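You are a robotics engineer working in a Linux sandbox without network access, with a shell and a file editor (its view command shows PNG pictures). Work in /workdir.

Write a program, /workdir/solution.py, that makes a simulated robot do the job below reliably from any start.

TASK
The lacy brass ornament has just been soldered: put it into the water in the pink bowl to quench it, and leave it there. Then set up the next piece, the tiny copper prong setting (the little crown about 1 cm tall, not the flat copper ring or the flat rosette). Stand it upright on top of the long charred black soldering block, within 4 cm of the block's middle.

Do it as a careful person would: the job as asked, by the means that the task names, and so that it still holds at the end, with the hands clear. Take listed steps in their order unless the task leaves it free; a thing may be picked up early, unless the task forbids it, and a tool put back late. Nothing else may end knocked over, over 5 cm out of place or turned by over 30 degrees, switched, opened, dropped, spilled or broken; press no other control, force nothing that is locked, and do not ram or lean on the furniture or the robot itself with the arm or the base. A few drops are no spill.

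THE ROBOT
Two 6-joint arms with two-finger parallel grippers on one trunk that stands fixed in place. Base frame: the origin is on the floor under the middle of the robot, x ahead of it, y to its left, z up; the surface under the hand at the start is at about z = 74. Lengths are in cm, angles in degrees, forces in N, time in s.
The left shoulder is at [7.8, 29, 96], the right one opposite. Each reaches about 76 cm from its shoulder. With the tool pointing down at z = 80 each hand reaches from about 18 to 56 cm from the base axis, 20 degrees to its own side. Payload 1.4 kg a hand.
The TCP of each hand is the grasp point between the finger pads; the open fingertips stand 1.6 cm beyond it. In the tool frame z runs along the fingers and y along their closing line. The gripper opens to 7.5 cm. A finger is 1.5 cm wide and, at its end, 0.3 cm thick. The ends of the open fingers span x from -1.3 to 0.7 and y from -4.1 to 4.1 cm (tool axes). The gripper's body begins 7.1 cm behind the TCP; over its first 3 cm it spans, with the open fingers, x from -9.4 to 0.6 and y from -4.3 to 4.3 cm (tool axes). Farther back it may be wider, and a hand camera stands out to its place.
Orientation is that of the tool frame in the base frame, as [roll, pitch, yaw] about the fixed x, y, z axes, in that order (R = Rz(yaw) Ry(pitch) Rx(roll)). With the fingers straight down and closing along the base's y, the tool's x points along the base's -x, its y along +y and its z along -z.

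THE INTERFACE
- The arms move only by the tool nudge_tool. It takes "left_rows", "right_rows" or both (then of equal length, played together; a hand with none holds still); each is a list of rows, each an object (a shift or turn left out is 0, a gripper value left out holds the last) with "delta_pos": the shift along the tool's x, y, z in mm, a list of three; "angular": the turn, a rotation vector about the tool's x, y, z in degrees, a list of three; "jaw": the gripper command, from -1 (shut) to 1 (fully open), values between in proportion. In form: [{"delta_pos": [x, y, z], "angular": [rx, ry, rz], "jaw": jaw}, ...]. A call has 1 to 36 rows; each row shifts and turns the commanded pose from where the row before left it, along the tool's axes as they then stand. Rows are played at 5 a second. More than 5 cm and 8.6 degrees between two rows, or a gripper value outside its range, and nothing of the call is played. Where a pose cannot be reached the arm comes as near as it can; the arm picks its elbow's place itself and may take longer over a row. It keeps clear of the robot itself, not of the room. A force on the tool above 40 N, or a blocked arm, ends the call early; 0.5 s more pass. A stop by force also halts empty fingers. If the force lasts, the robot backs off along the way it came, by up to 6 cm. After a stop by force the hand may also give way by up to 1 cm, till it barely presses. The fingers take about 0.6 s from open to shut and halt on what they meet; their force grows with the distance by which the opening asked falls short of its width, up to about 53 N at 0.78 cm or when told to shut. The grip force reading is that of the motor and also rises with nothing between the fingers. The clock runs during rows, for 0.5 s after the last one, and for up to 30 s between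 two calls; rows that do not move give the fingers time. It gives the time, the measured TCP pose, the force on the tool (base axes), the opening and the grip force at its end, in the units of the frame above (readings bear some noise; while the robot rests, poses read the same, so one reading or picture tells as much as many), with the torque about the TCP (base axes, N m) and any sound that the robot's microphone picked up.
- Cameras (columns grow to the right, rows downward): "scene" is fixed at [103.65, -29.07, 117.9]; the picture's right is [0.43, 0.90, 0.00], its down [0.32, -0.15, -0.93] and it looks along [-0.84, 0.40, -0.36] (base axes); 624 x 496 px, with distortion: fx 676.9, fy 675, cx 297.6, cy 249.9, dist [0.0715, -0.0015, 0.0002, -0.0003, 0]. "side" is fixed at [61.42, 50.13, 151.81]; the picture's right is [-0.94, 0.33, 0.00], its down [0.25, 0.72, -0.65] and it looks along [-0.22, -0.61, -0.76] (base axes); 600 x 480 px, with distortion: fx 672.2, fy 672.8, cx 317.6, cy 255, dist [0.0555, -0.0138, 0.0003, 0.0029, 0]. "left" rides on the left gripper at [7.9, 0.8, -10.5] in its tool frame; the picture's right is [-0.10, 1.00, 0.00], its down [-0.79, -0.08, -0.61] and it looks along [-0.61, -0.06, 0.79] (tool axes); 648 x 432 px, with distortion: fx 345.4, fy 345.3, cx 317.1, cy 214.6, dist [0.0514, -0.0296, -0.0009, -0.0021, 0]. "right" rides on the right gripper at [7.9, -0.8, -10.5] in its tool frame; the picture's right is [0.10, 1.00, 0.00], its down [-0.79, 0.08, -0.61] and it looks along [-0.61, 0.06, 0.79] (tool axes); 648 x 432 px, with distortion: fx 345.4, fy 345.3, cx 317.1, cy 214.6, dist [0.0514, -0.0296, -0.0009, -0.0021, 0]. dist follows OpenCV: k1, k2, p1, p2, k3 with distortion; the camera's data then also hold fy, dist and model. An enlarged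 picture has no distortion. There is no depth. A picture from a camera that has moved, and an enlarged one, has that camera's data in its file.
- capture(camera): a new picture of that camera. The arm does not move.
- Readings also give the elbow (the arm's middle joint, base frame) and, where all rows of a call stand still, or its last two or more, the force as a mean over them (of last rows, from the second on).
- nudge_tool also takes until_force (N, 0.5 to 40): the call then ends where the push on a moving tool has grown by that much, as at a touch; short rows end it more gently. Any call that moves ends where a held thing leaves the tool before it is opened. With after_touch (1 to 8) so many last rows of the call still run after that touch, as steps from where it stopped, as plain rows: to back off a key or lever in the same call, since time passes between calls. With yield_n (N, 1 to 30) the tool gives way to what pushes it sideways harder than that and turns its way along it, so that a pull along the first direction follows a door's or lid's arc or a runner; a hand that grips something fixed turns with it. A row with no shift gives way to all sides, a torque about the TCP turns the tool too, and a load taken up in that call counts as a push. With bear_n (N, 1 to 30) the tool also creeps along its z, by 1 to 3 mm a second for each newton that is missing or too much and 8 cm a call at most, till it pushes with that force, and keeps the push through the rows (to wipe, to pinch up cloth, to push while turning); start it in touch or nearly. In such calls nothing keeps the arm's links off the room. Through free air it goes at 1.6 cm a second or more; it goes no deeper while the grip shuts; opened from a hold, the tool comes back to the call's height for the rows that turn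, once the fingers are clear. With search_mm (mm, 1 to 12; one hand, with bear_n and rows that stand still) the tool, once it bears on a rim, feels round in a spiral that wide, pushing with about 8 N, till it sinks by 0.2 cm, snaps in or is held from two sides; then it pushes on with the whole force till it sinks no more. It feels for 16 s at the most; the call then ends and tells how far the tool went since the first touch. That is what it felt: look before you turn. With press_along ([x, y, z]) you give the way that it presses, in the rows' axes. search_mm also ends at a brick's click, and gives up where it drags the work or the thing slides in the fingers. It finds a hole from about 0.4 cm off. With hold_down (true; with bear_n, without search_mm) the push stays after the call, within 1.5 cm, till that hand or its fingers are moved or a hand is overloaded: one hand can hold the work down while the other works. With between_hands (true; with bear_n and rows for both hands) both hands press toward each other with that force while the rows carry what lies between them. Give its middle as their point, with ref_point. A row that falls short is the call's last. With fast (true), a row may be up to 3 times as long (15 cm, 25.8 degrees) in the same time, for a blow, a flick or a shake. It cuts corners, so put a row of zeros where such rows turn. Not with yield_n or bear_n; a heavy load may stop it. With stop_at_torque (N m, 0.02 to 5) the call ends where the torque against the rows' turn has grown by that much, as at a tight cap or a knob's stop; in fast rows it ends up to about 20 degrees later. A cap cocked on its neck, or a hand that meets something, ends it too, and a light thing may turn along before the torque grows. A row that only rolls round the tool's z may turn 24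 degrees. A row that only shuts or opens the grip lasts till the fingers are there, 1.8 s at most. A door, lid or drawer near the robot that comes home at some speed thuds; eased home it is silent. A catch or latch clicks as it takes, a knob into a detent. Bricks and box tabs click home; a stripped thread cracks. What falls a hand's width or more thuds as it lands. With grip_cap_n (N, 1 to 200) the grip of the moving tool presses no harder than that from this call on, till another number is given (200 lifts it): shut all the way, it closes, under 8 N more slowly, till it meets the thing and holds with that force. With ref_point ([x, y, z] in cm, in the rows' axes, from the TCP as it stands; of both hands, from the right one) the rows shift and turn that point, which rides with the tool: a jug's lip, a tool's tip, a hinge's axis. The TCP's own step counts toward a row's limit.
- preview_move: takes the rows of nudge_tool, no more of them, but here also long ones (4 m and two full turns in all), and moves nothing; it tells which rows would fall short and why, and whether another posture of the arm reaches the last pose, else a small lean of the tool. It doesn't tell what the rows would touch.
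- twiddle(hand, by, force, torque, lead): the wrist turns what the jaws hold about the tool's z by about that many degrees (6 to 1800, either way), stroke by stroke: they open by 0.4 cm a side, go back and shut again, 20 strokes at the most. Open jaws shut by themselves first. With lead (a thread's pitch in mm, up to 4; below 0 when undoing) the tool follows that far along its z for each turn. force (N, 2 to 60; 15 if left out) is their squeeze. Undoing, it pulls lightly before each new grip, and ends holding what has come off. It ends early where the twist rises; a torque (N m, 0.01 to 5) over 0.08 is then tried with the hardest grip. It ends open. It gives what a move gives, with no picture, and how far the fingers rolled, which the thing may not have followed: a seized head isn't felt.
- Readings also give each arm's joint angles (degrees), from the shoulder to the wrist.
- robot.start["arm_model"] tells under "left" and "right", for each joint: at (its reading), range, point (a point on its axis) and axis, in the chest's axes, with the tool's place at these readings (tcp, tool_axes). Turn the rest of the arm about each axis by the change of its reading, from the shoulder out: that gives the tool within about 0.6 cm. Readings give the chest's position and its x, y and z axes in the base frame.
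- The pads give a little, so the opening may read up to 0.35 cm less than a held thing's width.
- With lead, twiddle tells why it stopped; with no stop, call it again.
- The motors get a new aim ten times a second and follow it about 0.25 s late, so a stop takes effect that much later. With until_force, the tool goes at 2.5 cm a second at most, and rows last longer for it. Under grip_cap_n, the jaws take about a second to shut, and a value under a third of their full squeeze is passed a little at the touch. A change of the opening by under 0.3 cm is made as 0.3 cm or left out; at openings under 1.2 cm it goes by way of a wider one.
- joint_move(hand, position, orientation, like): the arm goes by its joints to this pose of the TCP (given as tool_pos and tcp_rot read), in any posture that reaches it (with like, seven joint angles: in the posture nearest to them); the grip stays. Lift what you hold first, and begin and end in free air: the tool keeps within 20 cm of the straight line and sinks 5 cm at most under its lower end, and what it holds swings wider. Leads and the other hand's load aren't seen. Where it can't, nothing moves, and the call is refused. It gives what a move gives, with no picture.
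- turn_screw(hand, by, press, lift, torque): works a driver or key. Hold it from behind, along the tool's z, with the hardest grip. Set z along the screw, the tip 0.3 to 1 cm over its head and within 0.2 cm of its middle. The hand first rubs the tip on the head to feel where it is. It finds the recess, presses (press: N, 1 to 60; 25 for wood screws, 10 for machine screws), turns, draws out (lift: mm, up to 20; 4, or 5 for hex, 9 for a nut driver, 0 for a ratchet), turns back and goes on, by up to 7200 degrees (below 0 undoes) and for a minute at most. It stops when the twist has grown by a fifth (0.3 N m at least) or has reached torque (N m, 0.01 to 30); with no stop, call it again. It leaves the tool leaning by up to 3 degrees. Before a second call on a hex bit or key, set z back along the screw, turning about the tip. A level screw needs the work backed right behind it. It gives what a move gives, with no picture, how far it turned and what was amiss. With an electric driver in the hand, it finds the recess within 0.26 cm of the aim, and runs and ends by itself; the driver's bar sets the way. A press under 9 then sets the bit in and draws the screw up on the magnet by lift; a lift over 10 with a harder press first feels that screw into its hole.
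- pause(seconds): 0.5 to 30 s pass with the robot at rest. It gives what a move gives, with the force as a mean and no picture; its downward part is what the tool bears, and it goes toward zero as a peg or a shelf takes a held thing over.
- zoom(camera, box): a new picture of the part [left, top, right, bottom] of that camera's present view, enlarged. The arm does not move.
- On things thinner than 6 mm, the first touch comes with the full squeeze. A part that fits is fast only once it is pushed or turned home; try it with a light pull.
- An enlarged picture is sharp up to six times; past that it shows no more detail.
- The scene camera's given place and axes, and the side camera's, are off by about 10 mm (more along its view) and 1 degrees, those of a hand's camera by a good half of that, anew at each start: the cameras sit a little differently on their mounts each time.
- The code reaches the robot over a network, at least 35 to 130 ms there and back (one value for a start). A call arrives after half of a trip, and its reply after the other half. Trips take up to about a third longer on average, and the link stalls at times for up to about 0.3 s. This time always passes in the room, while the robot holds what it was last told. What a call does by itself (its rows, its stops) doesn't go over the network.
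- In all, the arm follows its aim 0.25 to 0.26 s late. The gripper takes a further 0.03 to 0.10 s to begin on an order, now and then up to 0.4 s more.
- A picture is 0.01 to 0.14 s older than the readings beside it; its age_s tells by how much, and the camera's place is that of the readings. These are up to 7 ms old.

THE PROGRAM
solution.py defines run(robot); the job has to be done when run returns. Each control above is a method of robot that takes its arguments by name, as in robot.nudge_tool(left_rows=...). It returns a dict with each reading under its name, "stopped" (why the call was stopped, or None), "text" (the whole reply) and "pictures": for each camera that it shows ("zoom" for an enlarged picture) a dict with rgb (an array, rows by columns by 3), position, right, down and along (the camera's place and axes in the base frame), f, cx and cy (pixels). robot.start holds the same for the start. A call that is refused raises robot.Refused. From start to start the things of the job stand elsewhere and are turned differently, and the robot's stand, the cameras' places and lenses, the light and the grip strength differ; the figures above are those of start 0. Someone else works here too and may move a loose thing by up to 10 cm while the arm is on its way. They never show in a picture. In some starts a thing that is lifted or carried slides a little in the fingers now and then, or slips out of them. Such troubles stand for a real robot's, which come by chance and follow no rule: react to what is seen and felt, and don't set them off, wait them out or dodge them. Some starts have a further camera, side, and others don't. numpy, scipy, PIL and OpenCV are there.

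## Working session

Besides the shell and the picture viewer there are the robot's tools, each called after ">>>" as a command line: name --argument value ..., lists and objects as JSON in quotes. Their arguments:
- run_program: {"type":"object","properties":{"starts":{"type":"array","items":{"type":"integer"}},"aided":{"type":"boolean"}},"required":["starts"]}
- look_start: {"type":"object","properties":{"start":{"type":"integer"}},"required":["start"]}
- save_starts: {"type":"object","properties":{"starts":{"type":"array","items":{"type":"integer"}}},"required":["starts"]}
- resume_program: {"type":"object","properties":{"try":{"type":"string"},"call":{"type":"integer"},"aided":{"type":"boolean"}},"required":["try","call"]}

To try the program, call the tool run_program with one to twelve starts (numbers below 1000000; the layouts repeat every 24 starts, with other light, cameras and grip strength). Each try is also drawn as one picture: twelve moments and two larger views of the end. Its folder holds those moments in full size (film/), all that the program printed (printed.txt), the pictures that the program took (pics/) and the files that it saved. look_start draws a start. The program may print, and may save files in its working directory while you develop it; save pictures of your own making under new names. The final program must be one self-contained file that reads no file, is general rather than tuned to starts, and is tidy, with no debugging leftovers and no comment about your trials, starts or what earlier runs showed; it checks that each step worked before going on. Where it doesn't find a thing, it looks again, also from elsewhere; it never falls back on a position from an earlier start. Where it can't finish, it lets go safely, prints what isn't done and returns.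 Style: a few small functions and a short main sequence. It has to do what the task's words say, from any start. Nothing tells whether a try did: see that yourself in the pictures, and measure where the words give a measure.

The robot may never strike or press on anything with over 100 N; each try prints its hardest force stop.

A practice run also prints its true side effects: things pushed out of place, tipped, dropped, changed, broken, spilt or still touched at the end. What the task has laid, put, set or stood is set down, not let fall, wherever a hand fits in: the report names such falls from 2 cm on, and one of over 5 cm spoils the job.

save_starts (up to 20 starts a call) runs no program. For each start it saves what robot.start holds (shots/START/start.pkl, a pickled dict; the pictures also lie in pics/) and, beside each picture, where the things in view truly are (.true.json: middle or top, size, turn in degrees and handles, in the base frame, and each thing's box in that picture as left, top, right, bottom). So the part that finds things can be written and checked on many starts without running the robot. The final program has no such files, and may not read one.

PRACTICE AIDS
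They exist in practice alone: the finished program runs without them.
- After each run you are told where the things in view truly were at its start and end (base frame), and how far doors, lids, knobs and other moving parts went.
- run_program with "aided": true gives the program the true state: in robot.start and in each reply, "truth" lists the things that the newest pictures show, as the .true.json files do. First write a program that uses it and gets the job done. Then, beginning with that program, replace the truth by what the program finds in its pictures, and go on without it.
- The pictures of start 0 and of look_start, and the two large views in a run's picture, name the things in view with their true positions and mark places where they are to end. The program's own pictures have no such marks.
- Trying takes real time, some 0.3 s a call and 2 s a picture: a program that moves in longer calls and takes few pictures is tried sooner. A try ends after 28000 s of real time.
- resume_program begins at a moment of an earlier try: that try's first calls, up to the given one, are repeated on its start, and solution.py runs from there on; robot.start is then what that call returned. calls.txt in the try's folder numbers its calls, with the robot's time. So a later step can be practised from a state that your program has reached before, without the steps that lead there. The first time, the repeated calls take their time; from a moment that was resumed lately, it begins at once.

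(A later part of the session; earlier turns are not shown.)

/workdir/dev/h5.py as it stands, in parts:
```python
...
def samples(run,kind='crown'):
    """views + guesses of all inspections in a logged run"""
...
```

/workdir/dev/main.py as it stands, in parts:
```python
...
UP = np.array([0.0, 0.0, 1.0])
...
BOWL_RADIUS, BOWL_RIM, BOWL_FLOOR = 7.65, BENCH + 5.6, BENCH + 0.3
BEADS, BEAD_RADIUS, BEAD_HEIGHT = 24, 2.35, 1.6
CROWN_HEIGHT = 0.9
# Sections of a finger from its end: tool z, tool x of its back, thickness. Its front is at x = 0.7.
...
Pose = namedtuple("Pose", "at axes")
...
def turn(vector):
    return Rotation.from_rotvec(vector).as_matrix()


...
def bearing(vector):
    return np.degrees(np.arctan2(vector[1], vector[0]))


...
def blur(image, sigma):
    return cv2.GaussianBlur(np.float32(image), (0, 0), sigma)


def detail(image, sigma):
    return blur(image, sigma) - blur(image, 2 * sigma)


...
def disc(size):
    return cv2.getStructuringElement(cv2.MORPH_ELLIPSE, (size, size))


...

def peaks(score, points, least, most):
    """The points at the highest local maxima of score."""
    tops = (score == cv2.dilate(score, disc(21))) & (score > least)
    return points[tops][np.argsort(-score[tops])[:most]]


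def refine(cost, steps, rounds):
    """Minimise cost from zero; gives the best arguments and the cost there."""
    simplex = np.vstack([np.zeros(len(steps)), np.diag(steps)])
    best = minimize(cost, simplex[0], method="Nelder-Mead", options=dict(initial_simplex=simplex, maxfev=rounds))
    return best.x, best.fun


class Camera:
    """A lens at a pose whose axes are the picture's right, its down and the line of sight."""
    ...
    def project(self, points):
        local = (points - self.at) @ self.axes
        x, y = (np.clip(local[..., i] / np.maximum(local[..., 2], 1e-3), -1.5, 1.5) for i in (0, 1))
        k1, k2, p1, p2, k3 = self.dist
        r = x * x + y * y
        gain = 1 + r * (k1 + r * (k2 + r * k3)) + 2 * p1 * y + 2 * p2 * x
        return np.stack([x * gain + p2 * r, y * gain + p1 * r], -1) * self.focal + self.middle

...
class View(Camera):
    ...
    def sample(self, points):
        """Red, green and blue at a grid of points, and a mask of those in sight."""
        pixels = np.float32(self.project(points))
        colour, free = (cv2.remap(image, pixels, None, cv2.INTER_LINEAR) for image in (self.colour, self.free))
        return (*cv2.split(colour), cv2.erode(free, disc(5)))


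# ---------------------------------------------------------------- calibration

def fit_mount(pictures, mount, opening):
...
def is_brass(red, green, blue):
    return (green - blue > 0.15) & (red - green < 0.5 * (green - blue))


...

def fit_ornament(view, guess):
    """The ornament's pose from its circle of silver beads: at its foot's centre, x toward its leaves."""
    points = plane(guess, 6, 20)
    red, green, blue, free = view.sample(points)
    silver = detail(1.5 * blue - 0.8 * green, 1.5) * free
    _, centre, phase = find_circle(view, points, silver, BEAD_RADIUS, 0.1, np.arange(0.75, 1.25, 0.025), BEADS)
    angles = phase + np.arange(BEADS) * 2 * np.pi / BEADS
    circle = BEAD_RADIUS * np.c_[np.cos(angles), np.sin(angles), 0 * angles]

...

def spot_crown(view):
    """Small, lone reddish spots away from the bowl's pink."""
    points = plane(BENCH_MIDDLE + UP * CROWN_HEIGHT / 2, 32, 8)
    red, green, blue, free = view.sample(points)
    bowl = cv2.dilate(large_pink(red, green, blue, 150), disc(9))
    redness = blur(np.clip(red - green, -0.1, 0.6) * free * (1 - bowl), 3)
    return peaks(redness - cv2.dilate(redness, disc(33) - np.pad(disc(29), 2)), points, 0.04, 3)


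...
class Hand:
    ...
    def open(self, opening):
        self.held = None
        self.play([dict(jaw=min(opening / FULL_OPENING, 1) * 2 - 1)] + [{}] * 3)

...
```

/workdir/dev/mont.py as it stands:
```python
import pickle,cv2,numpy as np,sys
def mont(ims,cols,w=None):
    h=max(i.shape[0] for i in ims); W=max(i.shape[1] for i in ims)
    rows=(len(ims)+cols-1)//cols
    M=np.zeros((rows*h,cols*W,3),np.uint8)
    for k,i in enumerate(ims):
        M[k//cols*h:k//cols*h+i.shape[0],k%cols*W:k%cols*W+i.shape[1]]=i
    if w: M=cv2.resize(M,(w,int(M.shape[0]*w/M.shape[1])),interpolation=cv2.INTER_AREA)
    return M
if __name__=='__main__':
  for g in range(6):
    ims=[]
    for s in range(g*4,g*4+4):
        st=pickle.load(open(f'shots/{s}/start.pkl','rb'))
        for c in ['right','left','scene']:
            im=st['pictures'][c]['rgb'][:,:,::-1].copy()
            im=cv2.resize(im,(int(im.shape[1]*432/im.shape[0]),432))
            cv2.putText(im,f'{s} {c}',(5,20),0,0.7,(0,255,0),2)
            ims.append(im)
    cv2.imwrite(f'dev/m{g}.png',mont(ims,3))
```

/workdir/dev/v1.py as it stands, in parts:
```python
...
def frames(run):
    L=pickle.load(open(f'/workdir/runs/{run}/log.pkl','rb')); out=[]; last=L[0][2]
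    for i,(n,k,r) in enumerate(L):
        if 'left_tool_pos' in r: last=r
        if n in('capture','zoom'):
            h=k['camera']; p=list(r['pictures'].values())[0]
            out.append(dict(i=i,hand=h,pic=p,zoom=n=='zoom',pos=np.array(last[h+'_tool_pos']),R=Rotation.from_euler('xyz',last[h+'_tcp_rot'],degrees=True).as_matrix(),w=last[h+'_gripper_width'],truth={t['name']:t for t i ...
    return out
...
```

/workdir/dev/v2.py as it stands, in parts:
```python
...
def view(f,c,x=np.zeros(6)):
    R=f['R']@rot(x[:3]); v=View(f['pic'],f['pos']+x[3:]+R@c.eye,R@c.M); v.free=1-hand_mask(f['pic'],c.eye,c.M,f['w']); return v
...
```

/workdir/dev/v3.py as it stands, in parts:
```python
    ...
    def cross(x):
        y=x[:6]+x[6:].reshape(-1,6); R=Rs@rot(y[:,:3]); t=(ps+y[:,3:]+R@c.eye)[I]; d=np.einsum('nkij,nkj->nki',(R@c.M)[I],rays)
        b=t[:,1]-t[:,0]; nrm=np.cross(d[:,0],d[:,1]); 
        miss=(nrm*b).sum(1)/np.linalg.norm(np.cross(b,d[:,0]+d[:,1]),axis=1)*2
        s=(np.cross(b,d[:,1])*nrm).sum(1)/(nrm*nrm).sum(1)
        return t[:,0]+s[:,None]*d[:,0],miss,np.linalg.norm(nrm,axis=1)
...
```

>>> run_program --starts '[9,11,12,13,16]' --aided true

```text
start 9: the program ran to its end; ended at 310 s after 399 calls; force stops 0; side effects: brass filigree ornament was let fall 2 cm into its place; picture: runs/010_start9/film.png
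truly, at the start (base frame, cm): brass filigree ornament middle [40.4, -9.1, 78.2], turned -90.0 degrees; pink quench bowl middle [54.0, -13.0, 76.8], turned -90.0 degrees; copper prong setting middle [56.7, 5.8, 74.4], turned -104.0 degrees; charred soldering block middle [38.6, 1.8, 76.1], turned -90.0 degrees; flux brush middle [28.7, -11.4, 76.8], turned -91.0 degrees; round wooden block middle [35.3, -17.5, 78.1], turned -90.0 degrees; flux dish middle [28.9, -13.6, 75.5], turned -90.0 degrees; copper halo ring middle [28.5, -22.8, 74.1], turned -90.0 degrees; sooted clay tile middle [33.9, 2.4, 74.4], turned -90.0 degrees; steel binding wire middle [34.0, -26.0, 74.0], turned -90.0 degrees; broken black tile middle [43.7, 4.8, 74.4], turned -90.0 degrees; chain nose pliers handle middle [28.4, -31.7, 74.5], turned to 0.0 degrees (shut 0.0, open 35.0); jump ring middle [36.5, -30.2, 74.0], turned -90.0 degrees; chain nose pliers middle [31.2, -31.6, 74.5], turned -90.0 degrees; tiny copper rosette middle [48.5, -23.1, 74.1], turned -90.0 degrees; bent copper strip middle [34.6, -34.9, 74.0], turned -90.0 degrees
truly, at the end (base frame, cm): brass filigree ornament middle [45.1, -10.5, 79.1], turned -104.0 degrees; pink quench bowl middle [54.0, -13.0, 76.8], turned -90.0 degrees; copper prong setting middle [56.7, 5.8, 74.4], turned -104.0 degrees; charred soldering block middle [38.6, 1.8, 76.1], turned -90.0 degrees; chain nose pliers handle middle [28.4, -31.7, 74.5], turned to 0.0 degrees (shut 0.0, open 35.0); chain nose pliers middle [31.2, -31.6, 74.5], turned -90.0 degrees; bent copper strip middle [34.6, -34.9, 74.0], turned -90.0 degrees; jump ring middle [36.5, -30.2, 74.0], turned -90.0 degrees; brass square middle [36.6, -39.4, 74.0], turned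 -90.0 degrees; bright copper wire middle [36.2, -41.4, 74.2], turned -90.0 degrees; steel binding wire middle [34.0, -26.0, 74.0], turned -90.0 degrees; copper halo ring middle [28.5, -22.8, 74.1], turned -90.0 degrees; fine copper wire middle [34.2, -43.3, 74.0], turned -90.0 degrees; thick copper wire middle [37.2, -41.9, 74.1], turned -90.0 degrees; bright copper wire middle [39.1, -38.9, 74.1], turned -90.0 degrees; round wooden block middle [35.3, -17.5, 78.1], turned -90.0 degrees
truly, parts that move: chain nose pliers handle turns from 0 (shut) to 35 (open) degrees: 0 at the start, 0 to 0 on the way, 0 at the end; blue lined tool drawer slides from 0 (shut) to 330 (open) mm: 0 at the start, 0 to 0 on the way, 0 at the end
! drop at [ 46.22 -10.23  82.91] 0.41510826980255816
! dropped on purpose
! the ornament is nowhere to be seen
! the ornament is nowhere to be seen
! the ornament is nowhere to be seen
! the ornament is nowhere to be seen
! the ornament is nowhere to be seen
! the ornament is nowhere to be seen
! the ornament is nowhere to be seen
Not done: quenching the ornament and setting up the crown, since the ornament is nowhere to be seen.

start 11: the program ran to its end; ended at 316 s after 420 calls; force stops 0; side effects: brass filigree ornament was let fall 4 cm into its place; picture: runs/010_start11/film.png
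truly, at the start (base frame, cm): brass filigree ornament middle [40.4, -4.0, 78.2], turned -90.0 degrees; pink quench bowl middle [54.0, -8.0, 76.8], turned -90.0 degrees; copper prong setting middle [61.9, 16.4, 74.4], turned 16.0 degrees; charred soldering block middle [38.6, 6.8, 76.1], turned -90.0 degrees; round wooden block middle [35.3, -12.5, 78.1], turned -90.0 degrees; flux brush middle [28.7, -6.4, 76.8], turned -91.0 degrees; flux dish middle [28.9, -8.6, 75.5], turned -90.0 degrees; sooted clay tile middle [33.9, 7.4, 74.4], turned -90.0 degrees; copper halo ring middle [28.5, -17.8, 74.1], turned -90.0 degrees; steel binding wire middle [34.1, -21.0, 74.0], turned -90.0 degrees; broken black tile middle [43.7, 9.8, 74.4], turned -90.0 degrees; jump ring middle [36.5, -25.2, 74.0], turned -90.0 degrees; chain nose pliers handle middle [28.4, -26.7, 74.5], turned to 0.0 degrees (shut 0.0, open 35.0); chain nose pliers middle [31.2, -26.6, 74.5], turned -90.0 degrees; tiny copper rosette middle [48.5, -18.1, 74.1], turned -90.0 degrees; bent copper strip middle [34.7, -29.9, 74.0], turned -90.0 degrees
truly, at the end (base frame, cm): brass filigree ornament middle [45.1, -6.7, 79.1], turned -104.0 degrees; pink quench bowl middle [54.0, -8.0, 76.8], turned -90.0 degrees; copper prong setting middle [61.9, 16.4, 74.4], turned 16.0 degrees; charred soldering block middle [38.6, 6.8, 76.1], turned -90.0 degrees; chain nose pliers middle [31.2, -26.6, 74.5], turned -90.0 degrees; chain nose pliers handle middle [28.4, -26.7, 74.5], turned to 0.0 degrees (shut 0.0, open 35.0); bent copper strip middle [34.7, -29.9, 74.0], turned -90.0 degrees; fine copper wire middle [34.2, -38.3, 74.0], turned -90.0 degrees; bright copper wire middle [36.2, -36.4, 74.2],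 turned -90.0 degrees; brass square middle [36.6, -34.4, 74.0], turned -90.0 degrees; thick copper wire middle [37.2, -36.9, 74.1], turned -90.0 degrees; clay crucible middle [40.5, -38.2, 75.4], turned -98.0 degrees; bright copper wire middle [39.1, -33.9, 74.1], turned -90.0 degrees; rusty chasing punch middle [34.4, -44.2, 74.6], turned -90.0 degrees; jump ring middle [36.5, -25.2, 74.0], turned -90.0 degrees; fine copper wire middle [35.1, -43.9, 74.0], turned -90.0 degrees
truly, parts that move: chain nose pliers handle turns from 0 (shut) to 35 (open) degrees: 0 at the start, 0 to 0 on the way, 0 at the end; blue lined tool drawer slides from 0 (shut) to 330 (open) mm: 0 at the start, 0 to 0 on the way, 0 at the end
! drop at [45.11 -5.35 83.11] 0.3490120383585721
! dropped on purpose
! the ornament is nowhere to be seen
! the ornament is nowhere to be seen
! the ornament is nowhere to be seen
! the ornament is nowhere to be seen
! the ornament is nowhere to be seen
! the ornament is nowhere to be seen
! the ornament is nowhere to be seen
Not done: quenching the ornament and setting up the crown, since the ornament is nowhere to be seen.

start 12: the program ran to its end; ended at 328 s after 409 calls; force stops 0; side effects: brass filigree ornament was let fall 3 cm into its place; picture: runs/010_start12/film.png
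truly, at the start (base frame, cm): brass filigree ornament middle [40.4, -9.1, 78.2], turned -90.0 degrees; pink quench bowl middle [54.0, -13.0, 76.8], turned -90.0 degrees; copper prong setting middle [51.2, 10.3, 74.4], turned 0.0 degrees; charred soldering block middle [38.6, 1.8, 76.1], turned -90.0 degrees; flux brush middle [28.7, -11.4, 76.8], turned -91.0 degrees; round wooden block middle [35.3, -17.5, 78.1], turned -90.0 degrees; flux dish middle [28.9, -13.6, 75.5], turned -90.0 degrees; sooted clay tile middle [33.9, 2.4, 74.4], turned -90.0 degrees; copper halo ring middle [28.5, -22.8, 74.1], turned -90.0 degrees; steel binding wire middle [34.0, -26.0, 74.0], turned -90.0 degrees; broken black tile middle [43.7, 4.8, 74.4], turned -90.0 degrees; jump ring middle [36.5, -30.2, 74.0], turned -90.0 degrees; chain nose pliers handle middle [28.4, -31.7, 74.5], turned to 0.0 degrees (shut 0.0, open 35.0); chain nose pliers middle [31.2, -31.6, 74.5], turned -90.0 degrees; tiny copper rosette middle [48.5, -23.1, 74.1], turned -90.0 degrees; bent wire snippet middle [38.9, -32.7, 74.0], turned -90.0 degrees
truly, at the end (base frame, cm): brass filigree ornament middle [45.1, -10.2, 79.0], turned -111.0 degrees; pink quench bowl middle [54.0, -13.0, 76.8], turned -90.0 degrees; copper prong setting middle [51.2, 10.3, 74.4], turned 0.0 degrees; charred soldering block middle [38.6, 1.8, 76.1], turned -90.0 degrees; chain nose pliers handle middle [28.4, -31.7, 74.5], turned to 0.0 degrees (shut 0.0, open 35.0); chain nose pliers middle [31.2, -31.6, 74.5], turned -90.0 degrees; bent copper strip middle [34.6, -34.9, 74.0], turned -90.0 degrees; jump ring middle [36.5, -30.2, 74.0], turned -90.0 degrees; brass square middle [36.6, -39.4, 74.0], turned -90.0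 degrees; bright copper wire middle [36.2, -41.4, 74.2], turned -90.0 degrees; steel binding wire middle [34.0, -26.0, 74.0], turned -90.0 degrees; fine copper wire middle [34.2, -43.3, 74.0], turned -90.0 degrees; copper halo ring middle [28.5, -22.8, 74.1], turned -90.0 degrees; thick copper wire middle [37.2, -41.9, 74.1], turned -90.0 degrees; bright copper wire middle [39.1, -38.9, 74.1], turned -90.0 degrees; clay crucible middle [40.5, -43.2, 75.4], turned -98.0 degrees
truly, parts that move: chain nose pliers handle turns from 0 (shut) to 35 (open) degrees: 0 at the start, 0 to 0 on the way, 0 at the end; blue lined tool drawer slides from 0 (shut) to 330 (open) mm: 0 at the start, 0 to 0 on the way, 0 at the end
! drop at [45.99 -9.91 82.93] 0.43893343277976116
! dropped on purpose
! the ornament is nowhere to be seen
! the ornament is nowhere to be seen
! the ornament is nowhere to be seen
! the ornament is nowhere to be seen
! the ornament is nowhere to be seen
! the ornament is nowhere to be seen
! the ornament is nowhere to be seen
Not done: quenching the ornament and setting up the crown, since the ornament is nowhere to be seen.

start 13: the program ran to its end; ended at 293 s after 380 calls; force stops 0; side effects: crown piece was dropped, not set down; brass filigree ornament was let fall 5 cm into its place; picture: runs/010_start13/film.png
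truly, at the start (base frame, cm): brass filigree ornament middle [35.4, -4.1, 78.2], turned -90.0 degrees; pink quench bowl middle [49.0, -8.0, 76.8], turned -90.0 degrees; copper prong setting middle [51.0, 10.5, 74.4], turned 176.0 degrees; charred soldering block middle [33.6, 6.8, 76.1], turned -90.0 degrees; round wooden block middle [30.3, -12.5, 78.1], turned -90.0 degrees; sooted clay tile middle [28.9, 7.4, 74.4], turned -90.0 degrees; broken black tile middle [38.7, 9.8, 74.4], turned -90.0 degrees; flux brush middle [23.7, -6.4, 76.8], turned -91.0 degrees; flux dish middle [23.9, -8.6, 75.5], turned -90.0 degrees; steel binding wire middle [29.0, -21.0, 74.0], turned -90.0 degrees; copper halo ring middle [23.5, -17.8, 74.1], turned -90.0 degrees; jump ring middle [31.5, -25.2, 74.0], turned -90.0 degrees; chain nose pliers handle middle [23.4, -26.7, 74.5], turned to 0.0 degrees (shut 0.0, open 35.0); chain nose pliers middle [26.2, -26.6, 74.5], turned -90.0 degrees; tiny copper rosette middle [43.5, -18.1, 74.1], turned -90.0 degrees; bent wire snippet middle [33.9, -27.7, 74.0], turned -90.0 degrees
truly, at the end (base frame, cm): brass filigree ornament middle [40.8, -8.1, 76.4], turned -85.0 degrees; pink quench bowl middle [49.0, -8.0, 76.8], turned -90.0 degrees; copper prong setting middle [51.0, 10.5, 74.4], turned 176.0 degrees; charred soldering block middle [33.6, 6.8, 76.1], turned -90.0 degrees; bright copper wire middle [31.2, -36.4, 74.2], turned -90.0 degrees; chain nose pliers middle [26.2, -26.6, 74.5], turned -90.0 degrees; clay crucible middle [35.5, -38.2, 75.4], turned -98.0 degrees; brass square middle [31.6, -34.4, 74.0], turned -90.0 degrees; fine copper wire middle [29.2, -38.3, 74.0], turned -90.0 degrees; thick copper wire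 middle [32.2, -36.9, 74.1], turned -90.0 degrees; bent copper strip middle [29.6, -29.9, 74.0], turned -90.0 degrees; bright copper wire middle [34.1, -33.9, 74.1], turned -90.0 degrees; chain nose pliers handle middle [23.4, -26.7, 74.5], turned to 0.0 degrees (shut 0.0, open 35.0); rusty chasing punch middle [29.4, -44.2, 74.6], turned -90.0 degrees; jump ring middle [31.5, -25.2, 74.0], turned -90.0 degrees; fine copper wire middle [30.1, -43.9, 74.0], turned -90.0 degrees
truly, parts that move: chain nose pliers handle turns from 0 (shut) to 35 (open) degrees: 0 at the start, 0 to 0 on the way, 0 at the end; blue lined tool drawer slides from 0 (shut) to 330 (open) mm: 0 at the start, 0 to 0 on the way, 0 at the end
! drop at [41.73 -5.7  82.89] 0.4854168289189453
! dropped on purpose
! the ornament is nowhere to be seen
! the ornament is nowhere to be seen
! the ornament is nowhere to be seen
! the ornament is nowhere to be seen
! the ornament is nowhere to be seen
! the ornament is nowhere to be seen
! the ornament is nowhere to be seen
Not done: quenching the ornament and setting up the crown, since the ornament is nowhere to be seen.

start 16: the program ran to its end; ended at 320 s after 415 calls; force stops 0; side effects: crown piece was dropped, not set down; brass filigree ornament was let fall 6 cm into its place; picture: runs/010_start16/film.png
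truly, at the start (base frame, cm): brass filigree ornament middle [40.4, -4.1, 78.2], turned -90.0 degrees; pink quench bowl middle [54.0, -8.0, 76.8], turned -90.0 degrees; copper prong setting middle [58.9, 3.9, 74.4], turned -163.0 degrees; charred soldering block middle [38.6, 6.8, 76.1], turned -90.0 degrees; round wooden block middle [35.3, -12.5, 78.1], turned -90.0 degrees; flux brush middle [28.7, -6.4, 76.8], turned -91.0 degrees; flux dish middle [28.9, -8.6, 75.5], turned -90.0 degrees; copper halo ring middle [28.5, -17.8, 74.1], turned -90.0 degrees; steel binding wire middle [34.0, -21.0, 74.0], turned -90.0 degrees; chain nose pliers handle middle [28.4, -26.7, 74.5], turned to 0.0 degrees (shut 0.0, open 35.0); jump ring middle [36.5, -25.2, 74.0], turned -90.0 degrees; chain nose pliers middle [31.2, -26.6, 74.5], turned -90.0 degrees; sooted clay tile middle [33.9, 7.4, 74.4], turned -90.0 degrees; bent copper strip middle [34.6, -29.9, 74.0], turned -90.0 degrees; tiny copper rosette middle [48.5, -18.1, 74.1], turned -90.0 degrees; fine copper wire middle [49.7, -23.0, 74.0], turned -90.0 degrees
truly, at the end (base frame, cm): brass filigree ornament middle [45.4, -7.9, 76.3], turned -98.0 degrees; pink quench bowl middle [54.0, -8.0, 76.8], turned -90.0 degrees; copper prong setting middle [58.9, 3.9, 74.4], turned -163.0 degrees; charred soldering block middle [38.6, 6.8, 76.1], turned -90.0 degrees; chain nose pliers middle [31.2, -26.6, 74.5], turned -90.0 degrees; chain nose pliers handle middle [28.4, -26.7, 74.5], turned to 0.0 degrees (shut 0.0, open 35.0); bent copper strip middle [34.6, -29.9, 74.0], turned -90.0 degrees; fine copper wire middle [34.2, -38.3, 74.0], turned -90.0 degrees; bright copper wire middle [36.2, -36.4, 74.2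], turned -90.0 degrees; brass square middle [36.6, -34.4, 74.0], turned -90.0 degrees; thick copper wire middle [37.2, -36.9, 74.1], turned -90.0 degrees; clay crucible middle [40.5, -38.2, 75.4], turned -98.0 degrees; bright copper wire middle [39.1, -33.9, 74.1], turned -90.0 degrees; rusty chasing punch middle [34.4, -44.2, 74.6], turned -90.0 degrees; jump ring middle [36.5, -25.2, 74.0], turned -90.0 degrees; fine copper wire middle [35.1, -43.9, 74.0], turned -90.0 degrees
truly, parts that move: chain nose pliers handle turns from 0 (shut) to 35 (open) degrees: 0 at the start, 0 to 0 on the way, 0 at the end; blue lined tool drawer slides from 0 (shut) to 330 (open) mm: 0 at the start, 0 to 0 on the way, 0 at the end
! drop at [47.19 -5.42 82.84] 0.49525213958461345
! dropped on purpose
! the ornament is nowhere to be seen
! the ornament is nowhere to be seen
! the ornament is nowhere to be seen
! the ornament is nowhere to be seen
! the ornament is nowhere to be seen
! the ornament is nowhere to be seen
! the ornament is nowhere to be seen
Not done: quenching the ornament and setting up the crown, since the ornament is nowhere to be seen.
```

```bash
cd /workdir/dev && cat > h8.py <<'E'
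import sys
from h5 import *
ims=[]
for run in sys.argv[1:]:
    F=frames(run); k=0
    for j,f in enumerate(F):
        if j<13 or f['zoom'] or f['hand']!='right' or not f.get('truth') or 'brass filigree ornament' not in f['truth']: continue
        t=f['truth']['brass filigree ornament']; c=np.array(t['centre']); p=f['pic']
        if k==0: print(run,t)
        u=Camera(p,(np.array(p['position']),np.c_[p['right'],p['down'],p['along']])).project(c)
        b=t.get('box'); 
        if b is not None: u=np.array([(b[0]+b[2])/2,(b[1]+b[3])/2])
        im=cv2.getRectSubPix(p['rgb'],(130,130),tuple(map(float,u))); ims.append(cv2.resize(im,None,fx=2,fy=2,interpolation=cv2.INTER_CUBIC)[...,::-1]); k+=1
        if k==5: break
cv2.imwrite('a.png',mont(ims,5))
E
python3 h8.py 010_start9 010_start11 010_start13 010_start16
```

```text
010_start9 {'name': 'brass filigree ornament', 'centre': [45.1, -10.5, 79.1], 'size': [6.4, 4.9, 1.8], 'yaw': -104.0, 'tilt': 53, 'foot_top_z': [76.1, 82.1]}
010_start11 {'name': 'brass filigree ornament', 'centre': [45.1, -6.7, 79.1], 'size': [6.4, 4.9, 1.8], 'yaw': -104.0, 'tilt': 57, 'foot_top_z': [76.4, 81.8]}
010_start13 {'name': 'brass filigree ornament', 'centre': [40.8, -8.1, 76.4], 'size': [6.4, 4.9, 1.8], 'yaw': -85.0, 'tilt': 97, 'foot_top_z': [73.2, 79.6]}
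010_start16 {'name': 'brass filigree ornament', 'centre': [45.4, -7.9, 76.3], 'size': [6.4, 4.9, 1.8], 'yaw': -98.0, 'tilt': 92, 'foot_top_z': [73.2, 79.4]}
```

View /workdir/dev/a.png

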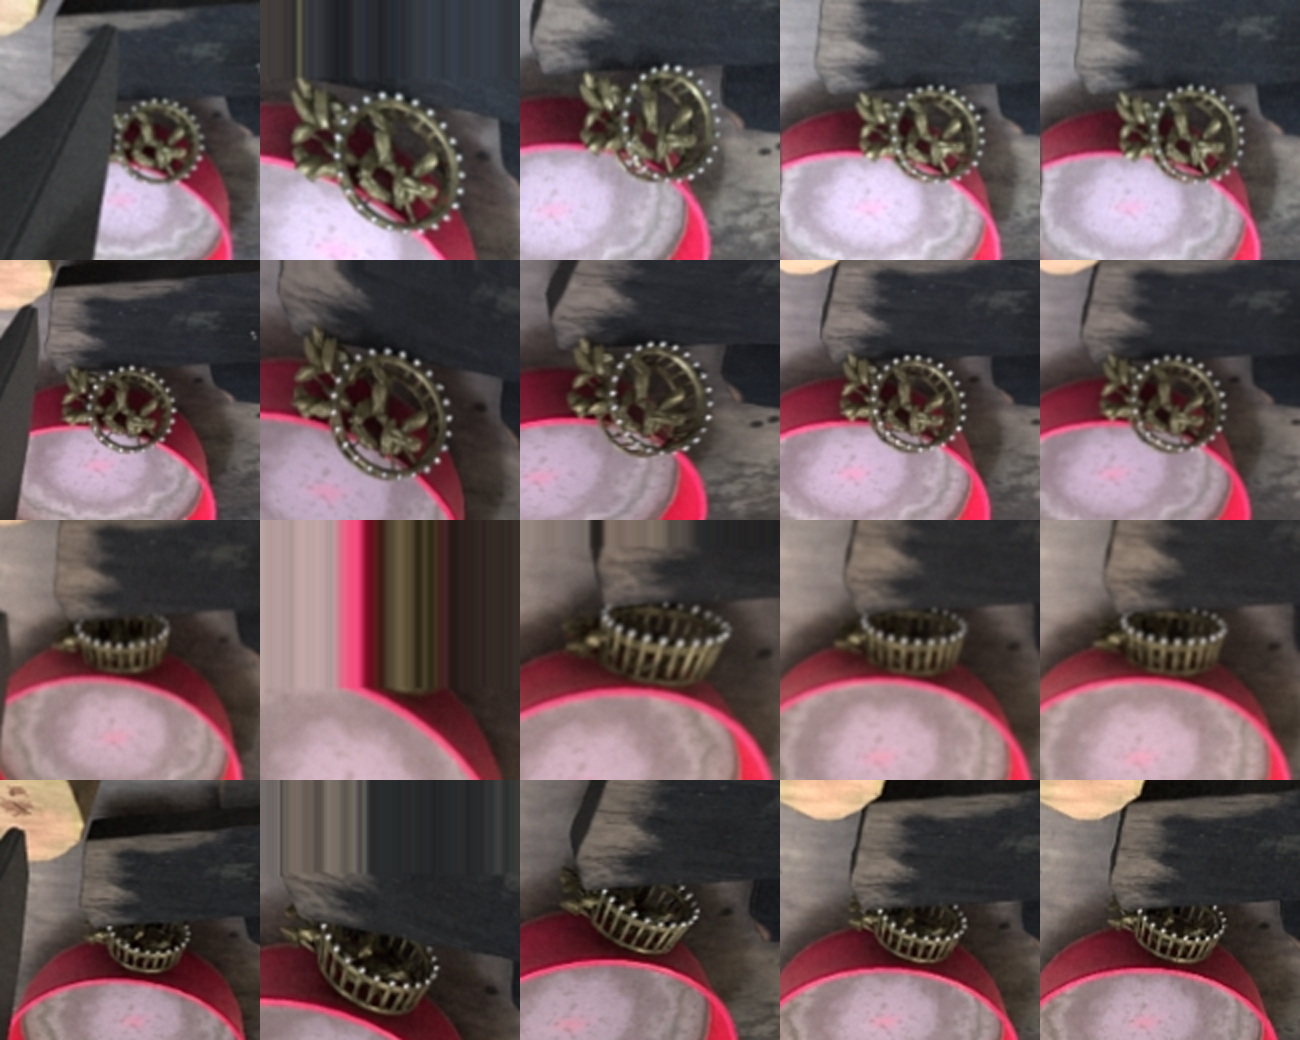

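```bash
cd /workdir && grep -c "left the tool" runs/*/printed.txt | grep -v ':0'; python3 - <<'E'
import pickle,glob,numpy as np
for d in sorted(glob.glob('runs/00*')):
    try: L=pickle.load(open(d+'/log.pkl','rb'))
    except Exception as e: print(d,'nolog'); continue
    for i,(n,k,r) in enumerate(L):
        if n=='nudge_tool' and r['stopped']:
            h='right' if 'right' in r['stopped'] else 'left'
            prev=[x[2] for x in L[:i] if x[0]=='nudge_tool'][-1]
            nxt=[t for x in L[i:] for t in x[2].get('truth',[]) if 'ornament' in t['name']]
            print(d,i,r['stopped'][:50],prev[h+'_tool_pos'],prev[h+'_gripper_width'],'->',r[h+'_tool_pos'],r[h+'_gripper_width'],[(t['centre'],t.get('tilt')) for t in nxt[1:2]])
E
```

```text
runs/005_start0/printed.txt:1
runs/006_start10/printed.txt:1
runs/006_start14/printed.txt:1
runs/006_start15/printed.txt:1
runs/009_start4/printed.txt:1Traceback (most recent call last):
  File "<stdin>", line 5, in <module>
ValueError: not enough values to unpack (expected 3, got 2)
```

```bash
cd /workdir && python3 - <<'E'
import pickle,glob,numpy as np
for d in ['runs/005_start0','runs/006_start10','runs/006_start14','runs/006_start15','runs/009_start4']:
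    L=[(x[0],x[-1]) for x in pickle.load(open(d+'/log.pkl','rb'))]
    for i,(n,r) in enumerate(L):
        if n=='nudge_tool' and r['stopped']:
            h='right' if 'right' in r['stopped'] else 'left'
            prev=[x[1] for x in L[:i] if x[0]=='nudge_tool'][-1]
            nxt=[t for x in L[i:] for t in x[1].get('truth',[]) if 'ornament' in t['name']]
            print(d,i,r['stopped'][:50],prev[h+'_tool_pos'],prev[h+'_gripper_width'],'->',r[h+'_tool_pos'],r[h+'_gripper_width'],[(t['centre'],t.get('tilt')) for t in nxt[1:2]])
E
grep -h "left the tool" runs/*/out.txt runs/*/printed.txt | cut -c1-60 | sort | uniq -c
```

```text
runs/005_start0 31 stopped in row 3 (right hand): the held thing left [40.45, -4.56, 79.16] 7.5 -> [40.37, -4.52, 79.22] 4.72 [([40.6, -4.1, 78.2], 0)]
runs/006_start10 33 stopped in row 4 (right hand): the held thing left [35.23, -4.33, 78.92] 5.93 -> [35.08, -4.31, 81.65] 3.08 [([35.2, -4.1, 78.2], 0)]
runs/006_start14 31 stopped in row 1 (right hand): the held thing left [40.91, -3.62, 79.23] 7.49 -> [40.56, -3.8, 79.04] 4.76 [([40.3, -3.2, 78.2], 0)]
runs/006_start15 34 stopped in row 1 (right hand): the held thing left [34.74, -0.15, 83.69] 4.88 -> [35.07, 0.02, 84.11] 1.82 [([34.6, 1.7, 78.2], 0)]
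runs/009_start4 30 stopped in row 4 (right hand): the held thing left [34.9, -4.46, 79.38] 4.77 -> [34.51, -4.85, 83.15] 3.67 [([34.2, -4.6, 78.2], 0)]
      2 STOP stopped in row 4 (right hand): the held thing left the 
      4 STOPPED stopped in row 1 (right hand): the held thing left t
      1 STOPPED stopped in row 3 (right hand): the held thing left t
      2 STOPPED stopped in row 4 (right hand): the held thing left t
```

```bash
cd /workdir/dev && cp main.py main_v1.py && python3 - <<'E'
s=open('main.py').read()
def rep(a,b):
    global s
    assert s.count(a)==1,(s.count(a),a)
    s=s.replace(a,b)
old=s[s.index('def fit_ornament('):s.index('def spot_crown(')]
new='''def find_ellipse(dots):
    """The ornament-sized ellipse through the most dots: its centre, half axes and the first one's angle."""
    random, found = np.random.default_rng(0), []
    for _ in range(1500):
        centre, sizes, angle = cv2.fitEllipse(np.float32(100 * random.permutation(dots)[:5]))
        centre, radii, angle = np.array(centre) / 100, np.array(sizes) / 200, np.radians(angle)
        if 0.7 < radii[1] / BEAD_RADIUS < 1.4 and radii[0] > 0.15 * radii[1]:
            unit = (dots - centre) @ turn(angle * UP)[:2, :2] / radii
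            off = ((unit ** 2).sum(1) - 1) / (2 * np.linalg.norm(unit / radii, axis=1))
            found.append((np.exp(-(off / 0.07) ** 2).sum(), centre, radii, angle))
    return max(found, key=lambda ellipse: ellipse[0])[1:] if found else None


def fit_ornament(view, guess):
    """The ornament's pose from its circle of silver beads: at its cage's centre, x toward its leaves."""
    eye, points = face_on(view, guess, 6, 20)
    red, green, blue, free = view.sample(points)
    silver, brass = detail(1.5 * blue - 0.8 * green, 1.5) * free, is_brass(red, green, blue) * free
    dots = (peaks(silver * (blur(brass, 6) > 0.1), points, 0.02, 32, 5) - guess) @ eye.axes[:, :2]
    ellipse = len(dots) > 12 and find_ellipse(dots)
    if not ellipse:
        return None
    middle, (minor, major), angle = ellipse
    centre = view.at + (guess + eye.axes[:, :2] @ middle - view.at) * BEAD_RADIUS / major

    def read(image, at, axes):
        return map_coordinates(image, eye.project(at + BEADS @ axes.T)[:, ::-1].T, order=1)

    def settle(sign, phase):
        axes = eye.axes @ Rotation.from_euler("zyz", [phase, sign * np.arccos(minor / major), angle]).as_matrix()
        x, cost = refine(lambda x: -read(silver, centre + x[:3], axes @ turn(x[3:])).mean(), [0.1] * 3 + [0.05] * 3, 500)
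        return cost, centre + x[:3], axes @ turn(x[3:])

    pitch = 2 * np.pi / len(BEADS)
    fits = [settle(sign, phase) for sign in (-1, 1) for phase in np.arange(4) * pitch / 4]
    _, centre, axes = min(fits, key=lambda fit: fit[0])
    contrast = read(silver, centre, axes) - read(silver, centre, axes @ turn(pitch / 2 * UP))
    print('   beads', np.median(contrast).round(3), (contrast.mean()/contrast.std()).round(1), np.array([f[0] for f in fits]).reshape(2,4).min(1)*100)  # DBG
    if contrast.mean() < 1.5 * contrast.std() + 0.005:
        return None
    normal = max(axes[:, 2], -axes[:, 2], key=lambda n: read(blur(brass, 2), centre - BEAD_HEIGHT * n, axes).sum())
    cage = np.vstack([centre + 1.1 * BEADS @ axes.T - depth * normal for depth in (0, BEAD_HEIGHT)])
    cv2.fillConvexPoly(brass, cv2.convexHull(np.int32(eye.project(cage))), 0)
    centre, rays = centre - BEAD_HEIGHT / 2 * normal, points[brass > 0] - view.at
    leaves = view.at - centre + rays * ((centre - view.at) @ normal / (rays @ normal))[:, None]
    across = np.cross(normal, leaves[np.linalg.norm(leaves, axis=1) < 4.5].sum(0) + 1e-6)
    across /= np.linalg.norm(across)
    return Pose(centre, np.c_[np.cross(across, normal), across, normal])


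'''
rep(old,new)
rep('''BEADS, BEAD_RADIUS, BEAD_HEIGHT = 24, 2.35, 1.6
''','''BEAD_RADIUS, BEAD_HEIGHT = 2.35, 1.6
BEADS = BEAD_RADIUS * np.array([[np.cos(a), np.sin(a), 0] for a in np.radians(np.arange(0, 360, 15))])
''')
rep('''def peaks(score, points, least, most):
    """The points at the highest local maxima of score."""
    tops = (score == cv2.dilate(score, disc(21))) & (score > least)''','''def peaks(score, points, least, most, spacing=21):
    """The points at the highest local maxima of score."""
    tops = (score == cv2.dilate(score, disc(spacing))) & (score > least)''')
rep('''# ---------------------------------------------------------------- calibration
''','''def face_on(view, at, half, scale):
    """A camera in the view's place that looks straight at a point, and what its pixels show of the plane there."""
    distance, size = np.linalg.norm(at - view.at), int(2 * half * scale)
    ahead = (at - view.at) / distance
    right = np.cross(view.axes[:, 1], ahead) / np.linalg.norm(np.cross(view.axes[:, 1], ahead))
    axes = np.c_[right, np.cross(ahead, right), ahead]
    row, column = (np.mgrid[:size, :size] - size / 2) / scale
    eye = Camera(dict(f=scale * distance, cx=size / 2, cy=size / 2), (view.at, axes))
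    return eye, at + np.dstack([column, row]) @ axes[:, :2].T


# ---------------------------------------------------------------- calibration
''')
open('main.py','w').write(s)
E
cat > h9.py <<'E'
import sys,time,io,contextlib
from h5 import *
for run in sys.argv[1:]:
    S=samples(run,'ornament')[:int(__import__('os').environ.get('N',99))]
    for s in S:
        tr=s['f'].get('truth',{}).get('brass filigree ornament')
        t=time.time(); o=io.StringIO()
        with contextlib.redirect_stdout(o): P=fit_ornament(s['view'],s['guess'])
        near=tr and np.linalg.norm((s['guess']-tr['centre'])[:2])<5
        if s['res'] is not None and P: print(run,s['j'],o.getvalue().strip(),'d',P.at-.8*P.axes[:,2]-s['res'][:3],round(bearing(P.axes[:,1])-90-s['res'][6]),P.axes[:,2],round(time.time()-t,1))
        elif near or P or s['res'] is not None: print(run,s['j'],o.getvalue().strip(),'old',s['res'] is not None,'NONE' if not P else f"T {P.at-tr['centre']} n {P.axes[:,2]} leaf {P.axes[:,0]} tilt {tr['tilt']}")
E
python3 h9.py 009_start1 009_start3 009_start5 009_start6 009_start8;  N=22 python3 h9.py 010_start9 010_start13 010_start16
```

```text
009_start1 6 beads 0.39 3.9 [-33.01 -20.98] d [ 0.03  0.07 -0.05] -1 [-0.   -0.01  1.  ] 0.3
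009_start1 7 beads 0.434 6.7 [-35.41 -20.38] d [-0.01 -0.03  0.02] -1 [ 0. -0.  1.] 0.3
009_start1 8 beads 0.432 8.6 [-36.29 -21.54] d [-0.01 -0.03  0.02] 0 [ 0.01 -0.01  1.  ] 0.4
009_start1 9 beads 0.437 12.6 [-37.53 -21.54] d [-0.   -0.03  0.02] 0 [ 0.   -0.01  1.  ] 0.3
009_start1 10 beads 0.44 11.6 [-38.22 -17.68] d [-0.   -0.02  0.01] -1 [ 0.   -0.01  1.  ] 0.2
009_start3 6 beads 0.358 3.2 [-28.59 -20.36] d [-0.02 -0.02  0.04] -1 [ 0.01 -0.    1.  ] 0.3
009_start3 7 beads 0.416 6.3 [-34.55 -19.22] d [-0.    0.03 -0.04] -1 [-0.01 -0.01  1.  ] 0.2
009_start3 8 beads 0.413 7.0 [-35.12 -21.12] d [ 0.    0.02 -0.03] 0 [-0.01 -0.02  1.  ] 0.2
009_start3 9 beads 0.448 6.5 [-36.1  -22.21] d [ 0.01  0.06 -0.06] 0 [-0.01 -0.02  1.  ] 0.2
009_start3 10 beads 0.428 6.5 [-36.76 -19.68] d [ 0.02  0.01 -0.03] -1 [-0.01 -0.01  1.  ] 0.2
009_start5 6 beads 0.362 4.6 [-30.97 -18.77] d [-0.01 -0.03  0.06] -1 [ 0.01 -0.    1.  ] 0.2
009_start5 7 beads 0.423 7.3 [-33.88 -19.37] d [-0.   -0.05  0.08] -1 [-0.01  0.01  1.  ] 0.2
009_start5 8 beads 0.424 9.6 [-35.42 -21.28] d [-0.01  0.03 -0.03] -1 [-0.01 -0.01  1.  ] 0.2
009_start5 9 beads 0.417 8.9 [-36.13 -19.44] d [-0.01 -0.05  0.03] -1 [-0.02 -0.    1.  ] 0.2
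009_start5 10 beads 0.43 8.6 [-37.09 -15.51] d [-0.01 -0.01  0.01] -1 [-0.02 -0.01  1.  ] 0.3
009_start6 6 beads 0.383 3.5 [-30.28 -20.41] d [-0.02 -0.03  0.02] 0 [ 0.01 -0.01  1.  ] 0.3
009_start6 7 beads 0.426 7.1 [-34.48 -20.01] d [ 0.01 -0.01  0.01] -1 [-0.01 -0.02  1.  ] 0.3
009_start6 8 beads 0.422 7.7 [-35.17 -21.61] d [ 0.   -0.   -0.01] -1 [-0.   -0.02  1.  ] 0.3
009_start6 9 beads 0.447 8.1 [-36.1 -21. ] d [ 0.01 -0.05  0.03] -1 [-0.01 -0.02  1.  ] 0.2
009_start6 10 beads 0.434 7.9 [-36.93 -16.01] d [ 0.01 -0.03 -0.  ] -2 [-0.01 -0.02  1.  ] 0.3
009_start8 6 beads 0.363 3.4 [-28.75 -21.13] d [-0.08 -0.06  0.15] 0 [ 0.01 -0.    1.  ] 0.2
009_start8 7 beads 0.409 6.6 [-34.43 -19.62] d [ 0.02  0.   -0.  ] 0 [-0.02 -0.    1.  ] 0.3
009_start8 8 beads 0.432 6.6 [-35.83 -21.47] d [ 0.01  0.03 -0.04] 0 [-0.01 -0.01  1.  ] 0.2
009_start8 9 beads 0.461 6.9 [-37.49 -21.44] d [-0.01 -0.01 -0.01] 0 [-0.01 -0.01  1.  ] 0.2
009_start8 10 beads 0.462 6.4 [-37.94 -17.58] d [-0.    0.02 -0.02] 0 [-0.   -0.01  1.  ] 0.2
010_start9 6 beads 0.329 3.2 [-27.25 -18.89] d [ 0.01 -0.01  0.01] 0 [-0.   -0.01  1.  ] 0.3
010_start9 7 beads 0.383 5.8 [-31.01 -18.91] d [-0.01 -0.02  0.01] 0 [-0.01 -0.02  1.  ] 0.3
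010_start9 8 beads 0.399 7.2 [-32.4 -19.5] d [ 0.   -0.04  0.04] -1 [-0.01 -0.03  1.  ] 0.2
010_start9 9 beads 0.389 7.8 [-33.37 -19.08] d [-0.02  0.   -0.02] -1 [-0.01 -0.03  1.  ] 0.3
010_start9 10 beads 0.411 7.0 [-34.55 -15.23] d [ 0.   -0.08  0.05] -1 [-0.01 -0.03  1.  ] 0.3
010_start9 18 beads 0.37 2.9 [-22.75 -29.93] old False T [ 0.26  0.7  -0.27] n [-0.73  0.3   0.61] leaf [-0.29 -0.95  0.12] tilt 53
010_start9 21 beads 0.352 2.6 [-21.94 -28.94] old False T [ 0.04  0.7  -0.05] n [-0.73  0.3   0.61] leaf [-0.3  -0.95  0.11] tilt 53
010_start9 26 beads 0.391 2.5 [-23.88 -25.35] old False T [ 0.26  0.84 -0.31] n [-0.73  0.28  0.62] leaf [-0.51 -0.83 -0.23] tilt 53
010_start9 29 beads 0.405 3.3 [-25.77 -30.31] old False T [ 0.57  0.26 -0.09] n [-0.74  0.3   0.6 ] leaf [-0.29 -0.95  0.12] tilt 53
010_start9 33 beads 0.302 2.8 [-17.69 -28.49] old False T [ 0.4   0.43 -0.26] n [-0.74  0.31  0.6 ] leaf [-0.29 -0.95  0.13] tilt 53
010_start9 35 beads 0.367 3.1 [-22.96 -30.18] old False T [ 0.23  0.69 -0.18] n [-0.74  0.3   0.6 ] leaf [-0.29 -0.95  0.12] tilt 53
010_start9 38 beads 0.139 0.9 [-10.89 -13.64] old False NONE
010_start13 6 beads 0.376 3.9 [-29.69 -21.56] d [-0.12 -0.08  0.13] 0 [0.01 0.   1.  ] 0.3
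010_start13 7 beads 0.426 6.5 [-34.28 -19.19] d [ 0.   -0.   -0.02] -1 [ 0.01 -0.01  1.  ] 0.3
010_start13 8 beads 0.426 7.8 [-35.21 -21.51] d [-0.   -0.03  0.01] -1 [ 0.01 -0.    1.  ] 0.3
010_start13 9 beads 0.42 8.3 [-36.07 -19.43] d [ 0.   -0.04  0.01] -1 [ 0.01 -0.    1.  ] 0.3
010_start13 10 beads 0.442 7.2 [-36.59 -15.4 ] d [ 0.01 -0.04  0.01] -1 [ 0. -0.  1.] 0.3
010_start13 19 beads 0.179 1.0 [-19.62 -27.78] old False NONE
010_start13 22 beads 0.144 0.9 [-14.78 -21.63] old False NONE
010_start13 25 beads 0.135 0.9 [-19.17 -25.77] old False NONE
010_start13 31 beads 0.236 1.1 [-17.71 -27.84] old False NONE
010_start13 35 beads 0.171 1.0 [-19.31 -28.  ] old False NONE
010_start13 40 beads 0.166 1.0 [-20.2  -28.57] old False NONE
010_start13 43 beads 0.11 0.9 [-19.1  -24.48] old False NONE
010_start16 6 beads 0.383 3.9 [-31.87 -20.84] d [-0.03 -0.01  0.07] -1 [ 0.   -0.01  1.  ] 0.3
010_start16 7 beads 0.451 7.5 [-36.58 -21.63] d [-0.01 -0.02  0.01] -1 [-0.01 -0.    1.  ] 0.3
010_start16 8 beads 0.439 10.8 [-37.06 -22.18] d [-0.01  0.01 -0.01] 0 [-0.   -0.01  1.  ] 0.3
010_start16 9 beads 0.443 12.0 [-37.76 -20.51] d [-0.    0.   -0.01] 0 [-0.01 -0.    1.  ] 0.3
010_start16 10 beads 0.447 9.9 [-38.38 -16.72] d [ 0.   -0.06  0.04] -1 [-0.02 -0.01  1.  ] 0.3
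010_start16 19 beads 0.256 1.0 [-20.04 -23.18] old False NONE
010_start16 23 beads 0.227 1.0 [-20.16 -22.41] old False NONE
010_start16 27 beads 0.3 1.0 [-20.88 -23.11] old False NONE
010_start16 29 beads 0.256 1.0 [-15.86 -24.35] old False NONE
010_start16 33 beads 0.153 0.9 [-19.92 -22.61] old False NONE
010_start16 37 beads 0.226 1.0 [-20.06 -22.82] old False NONE
010_start16 40 beads 0.031 0.3 [-5.05 -9.41] old False NONE
```

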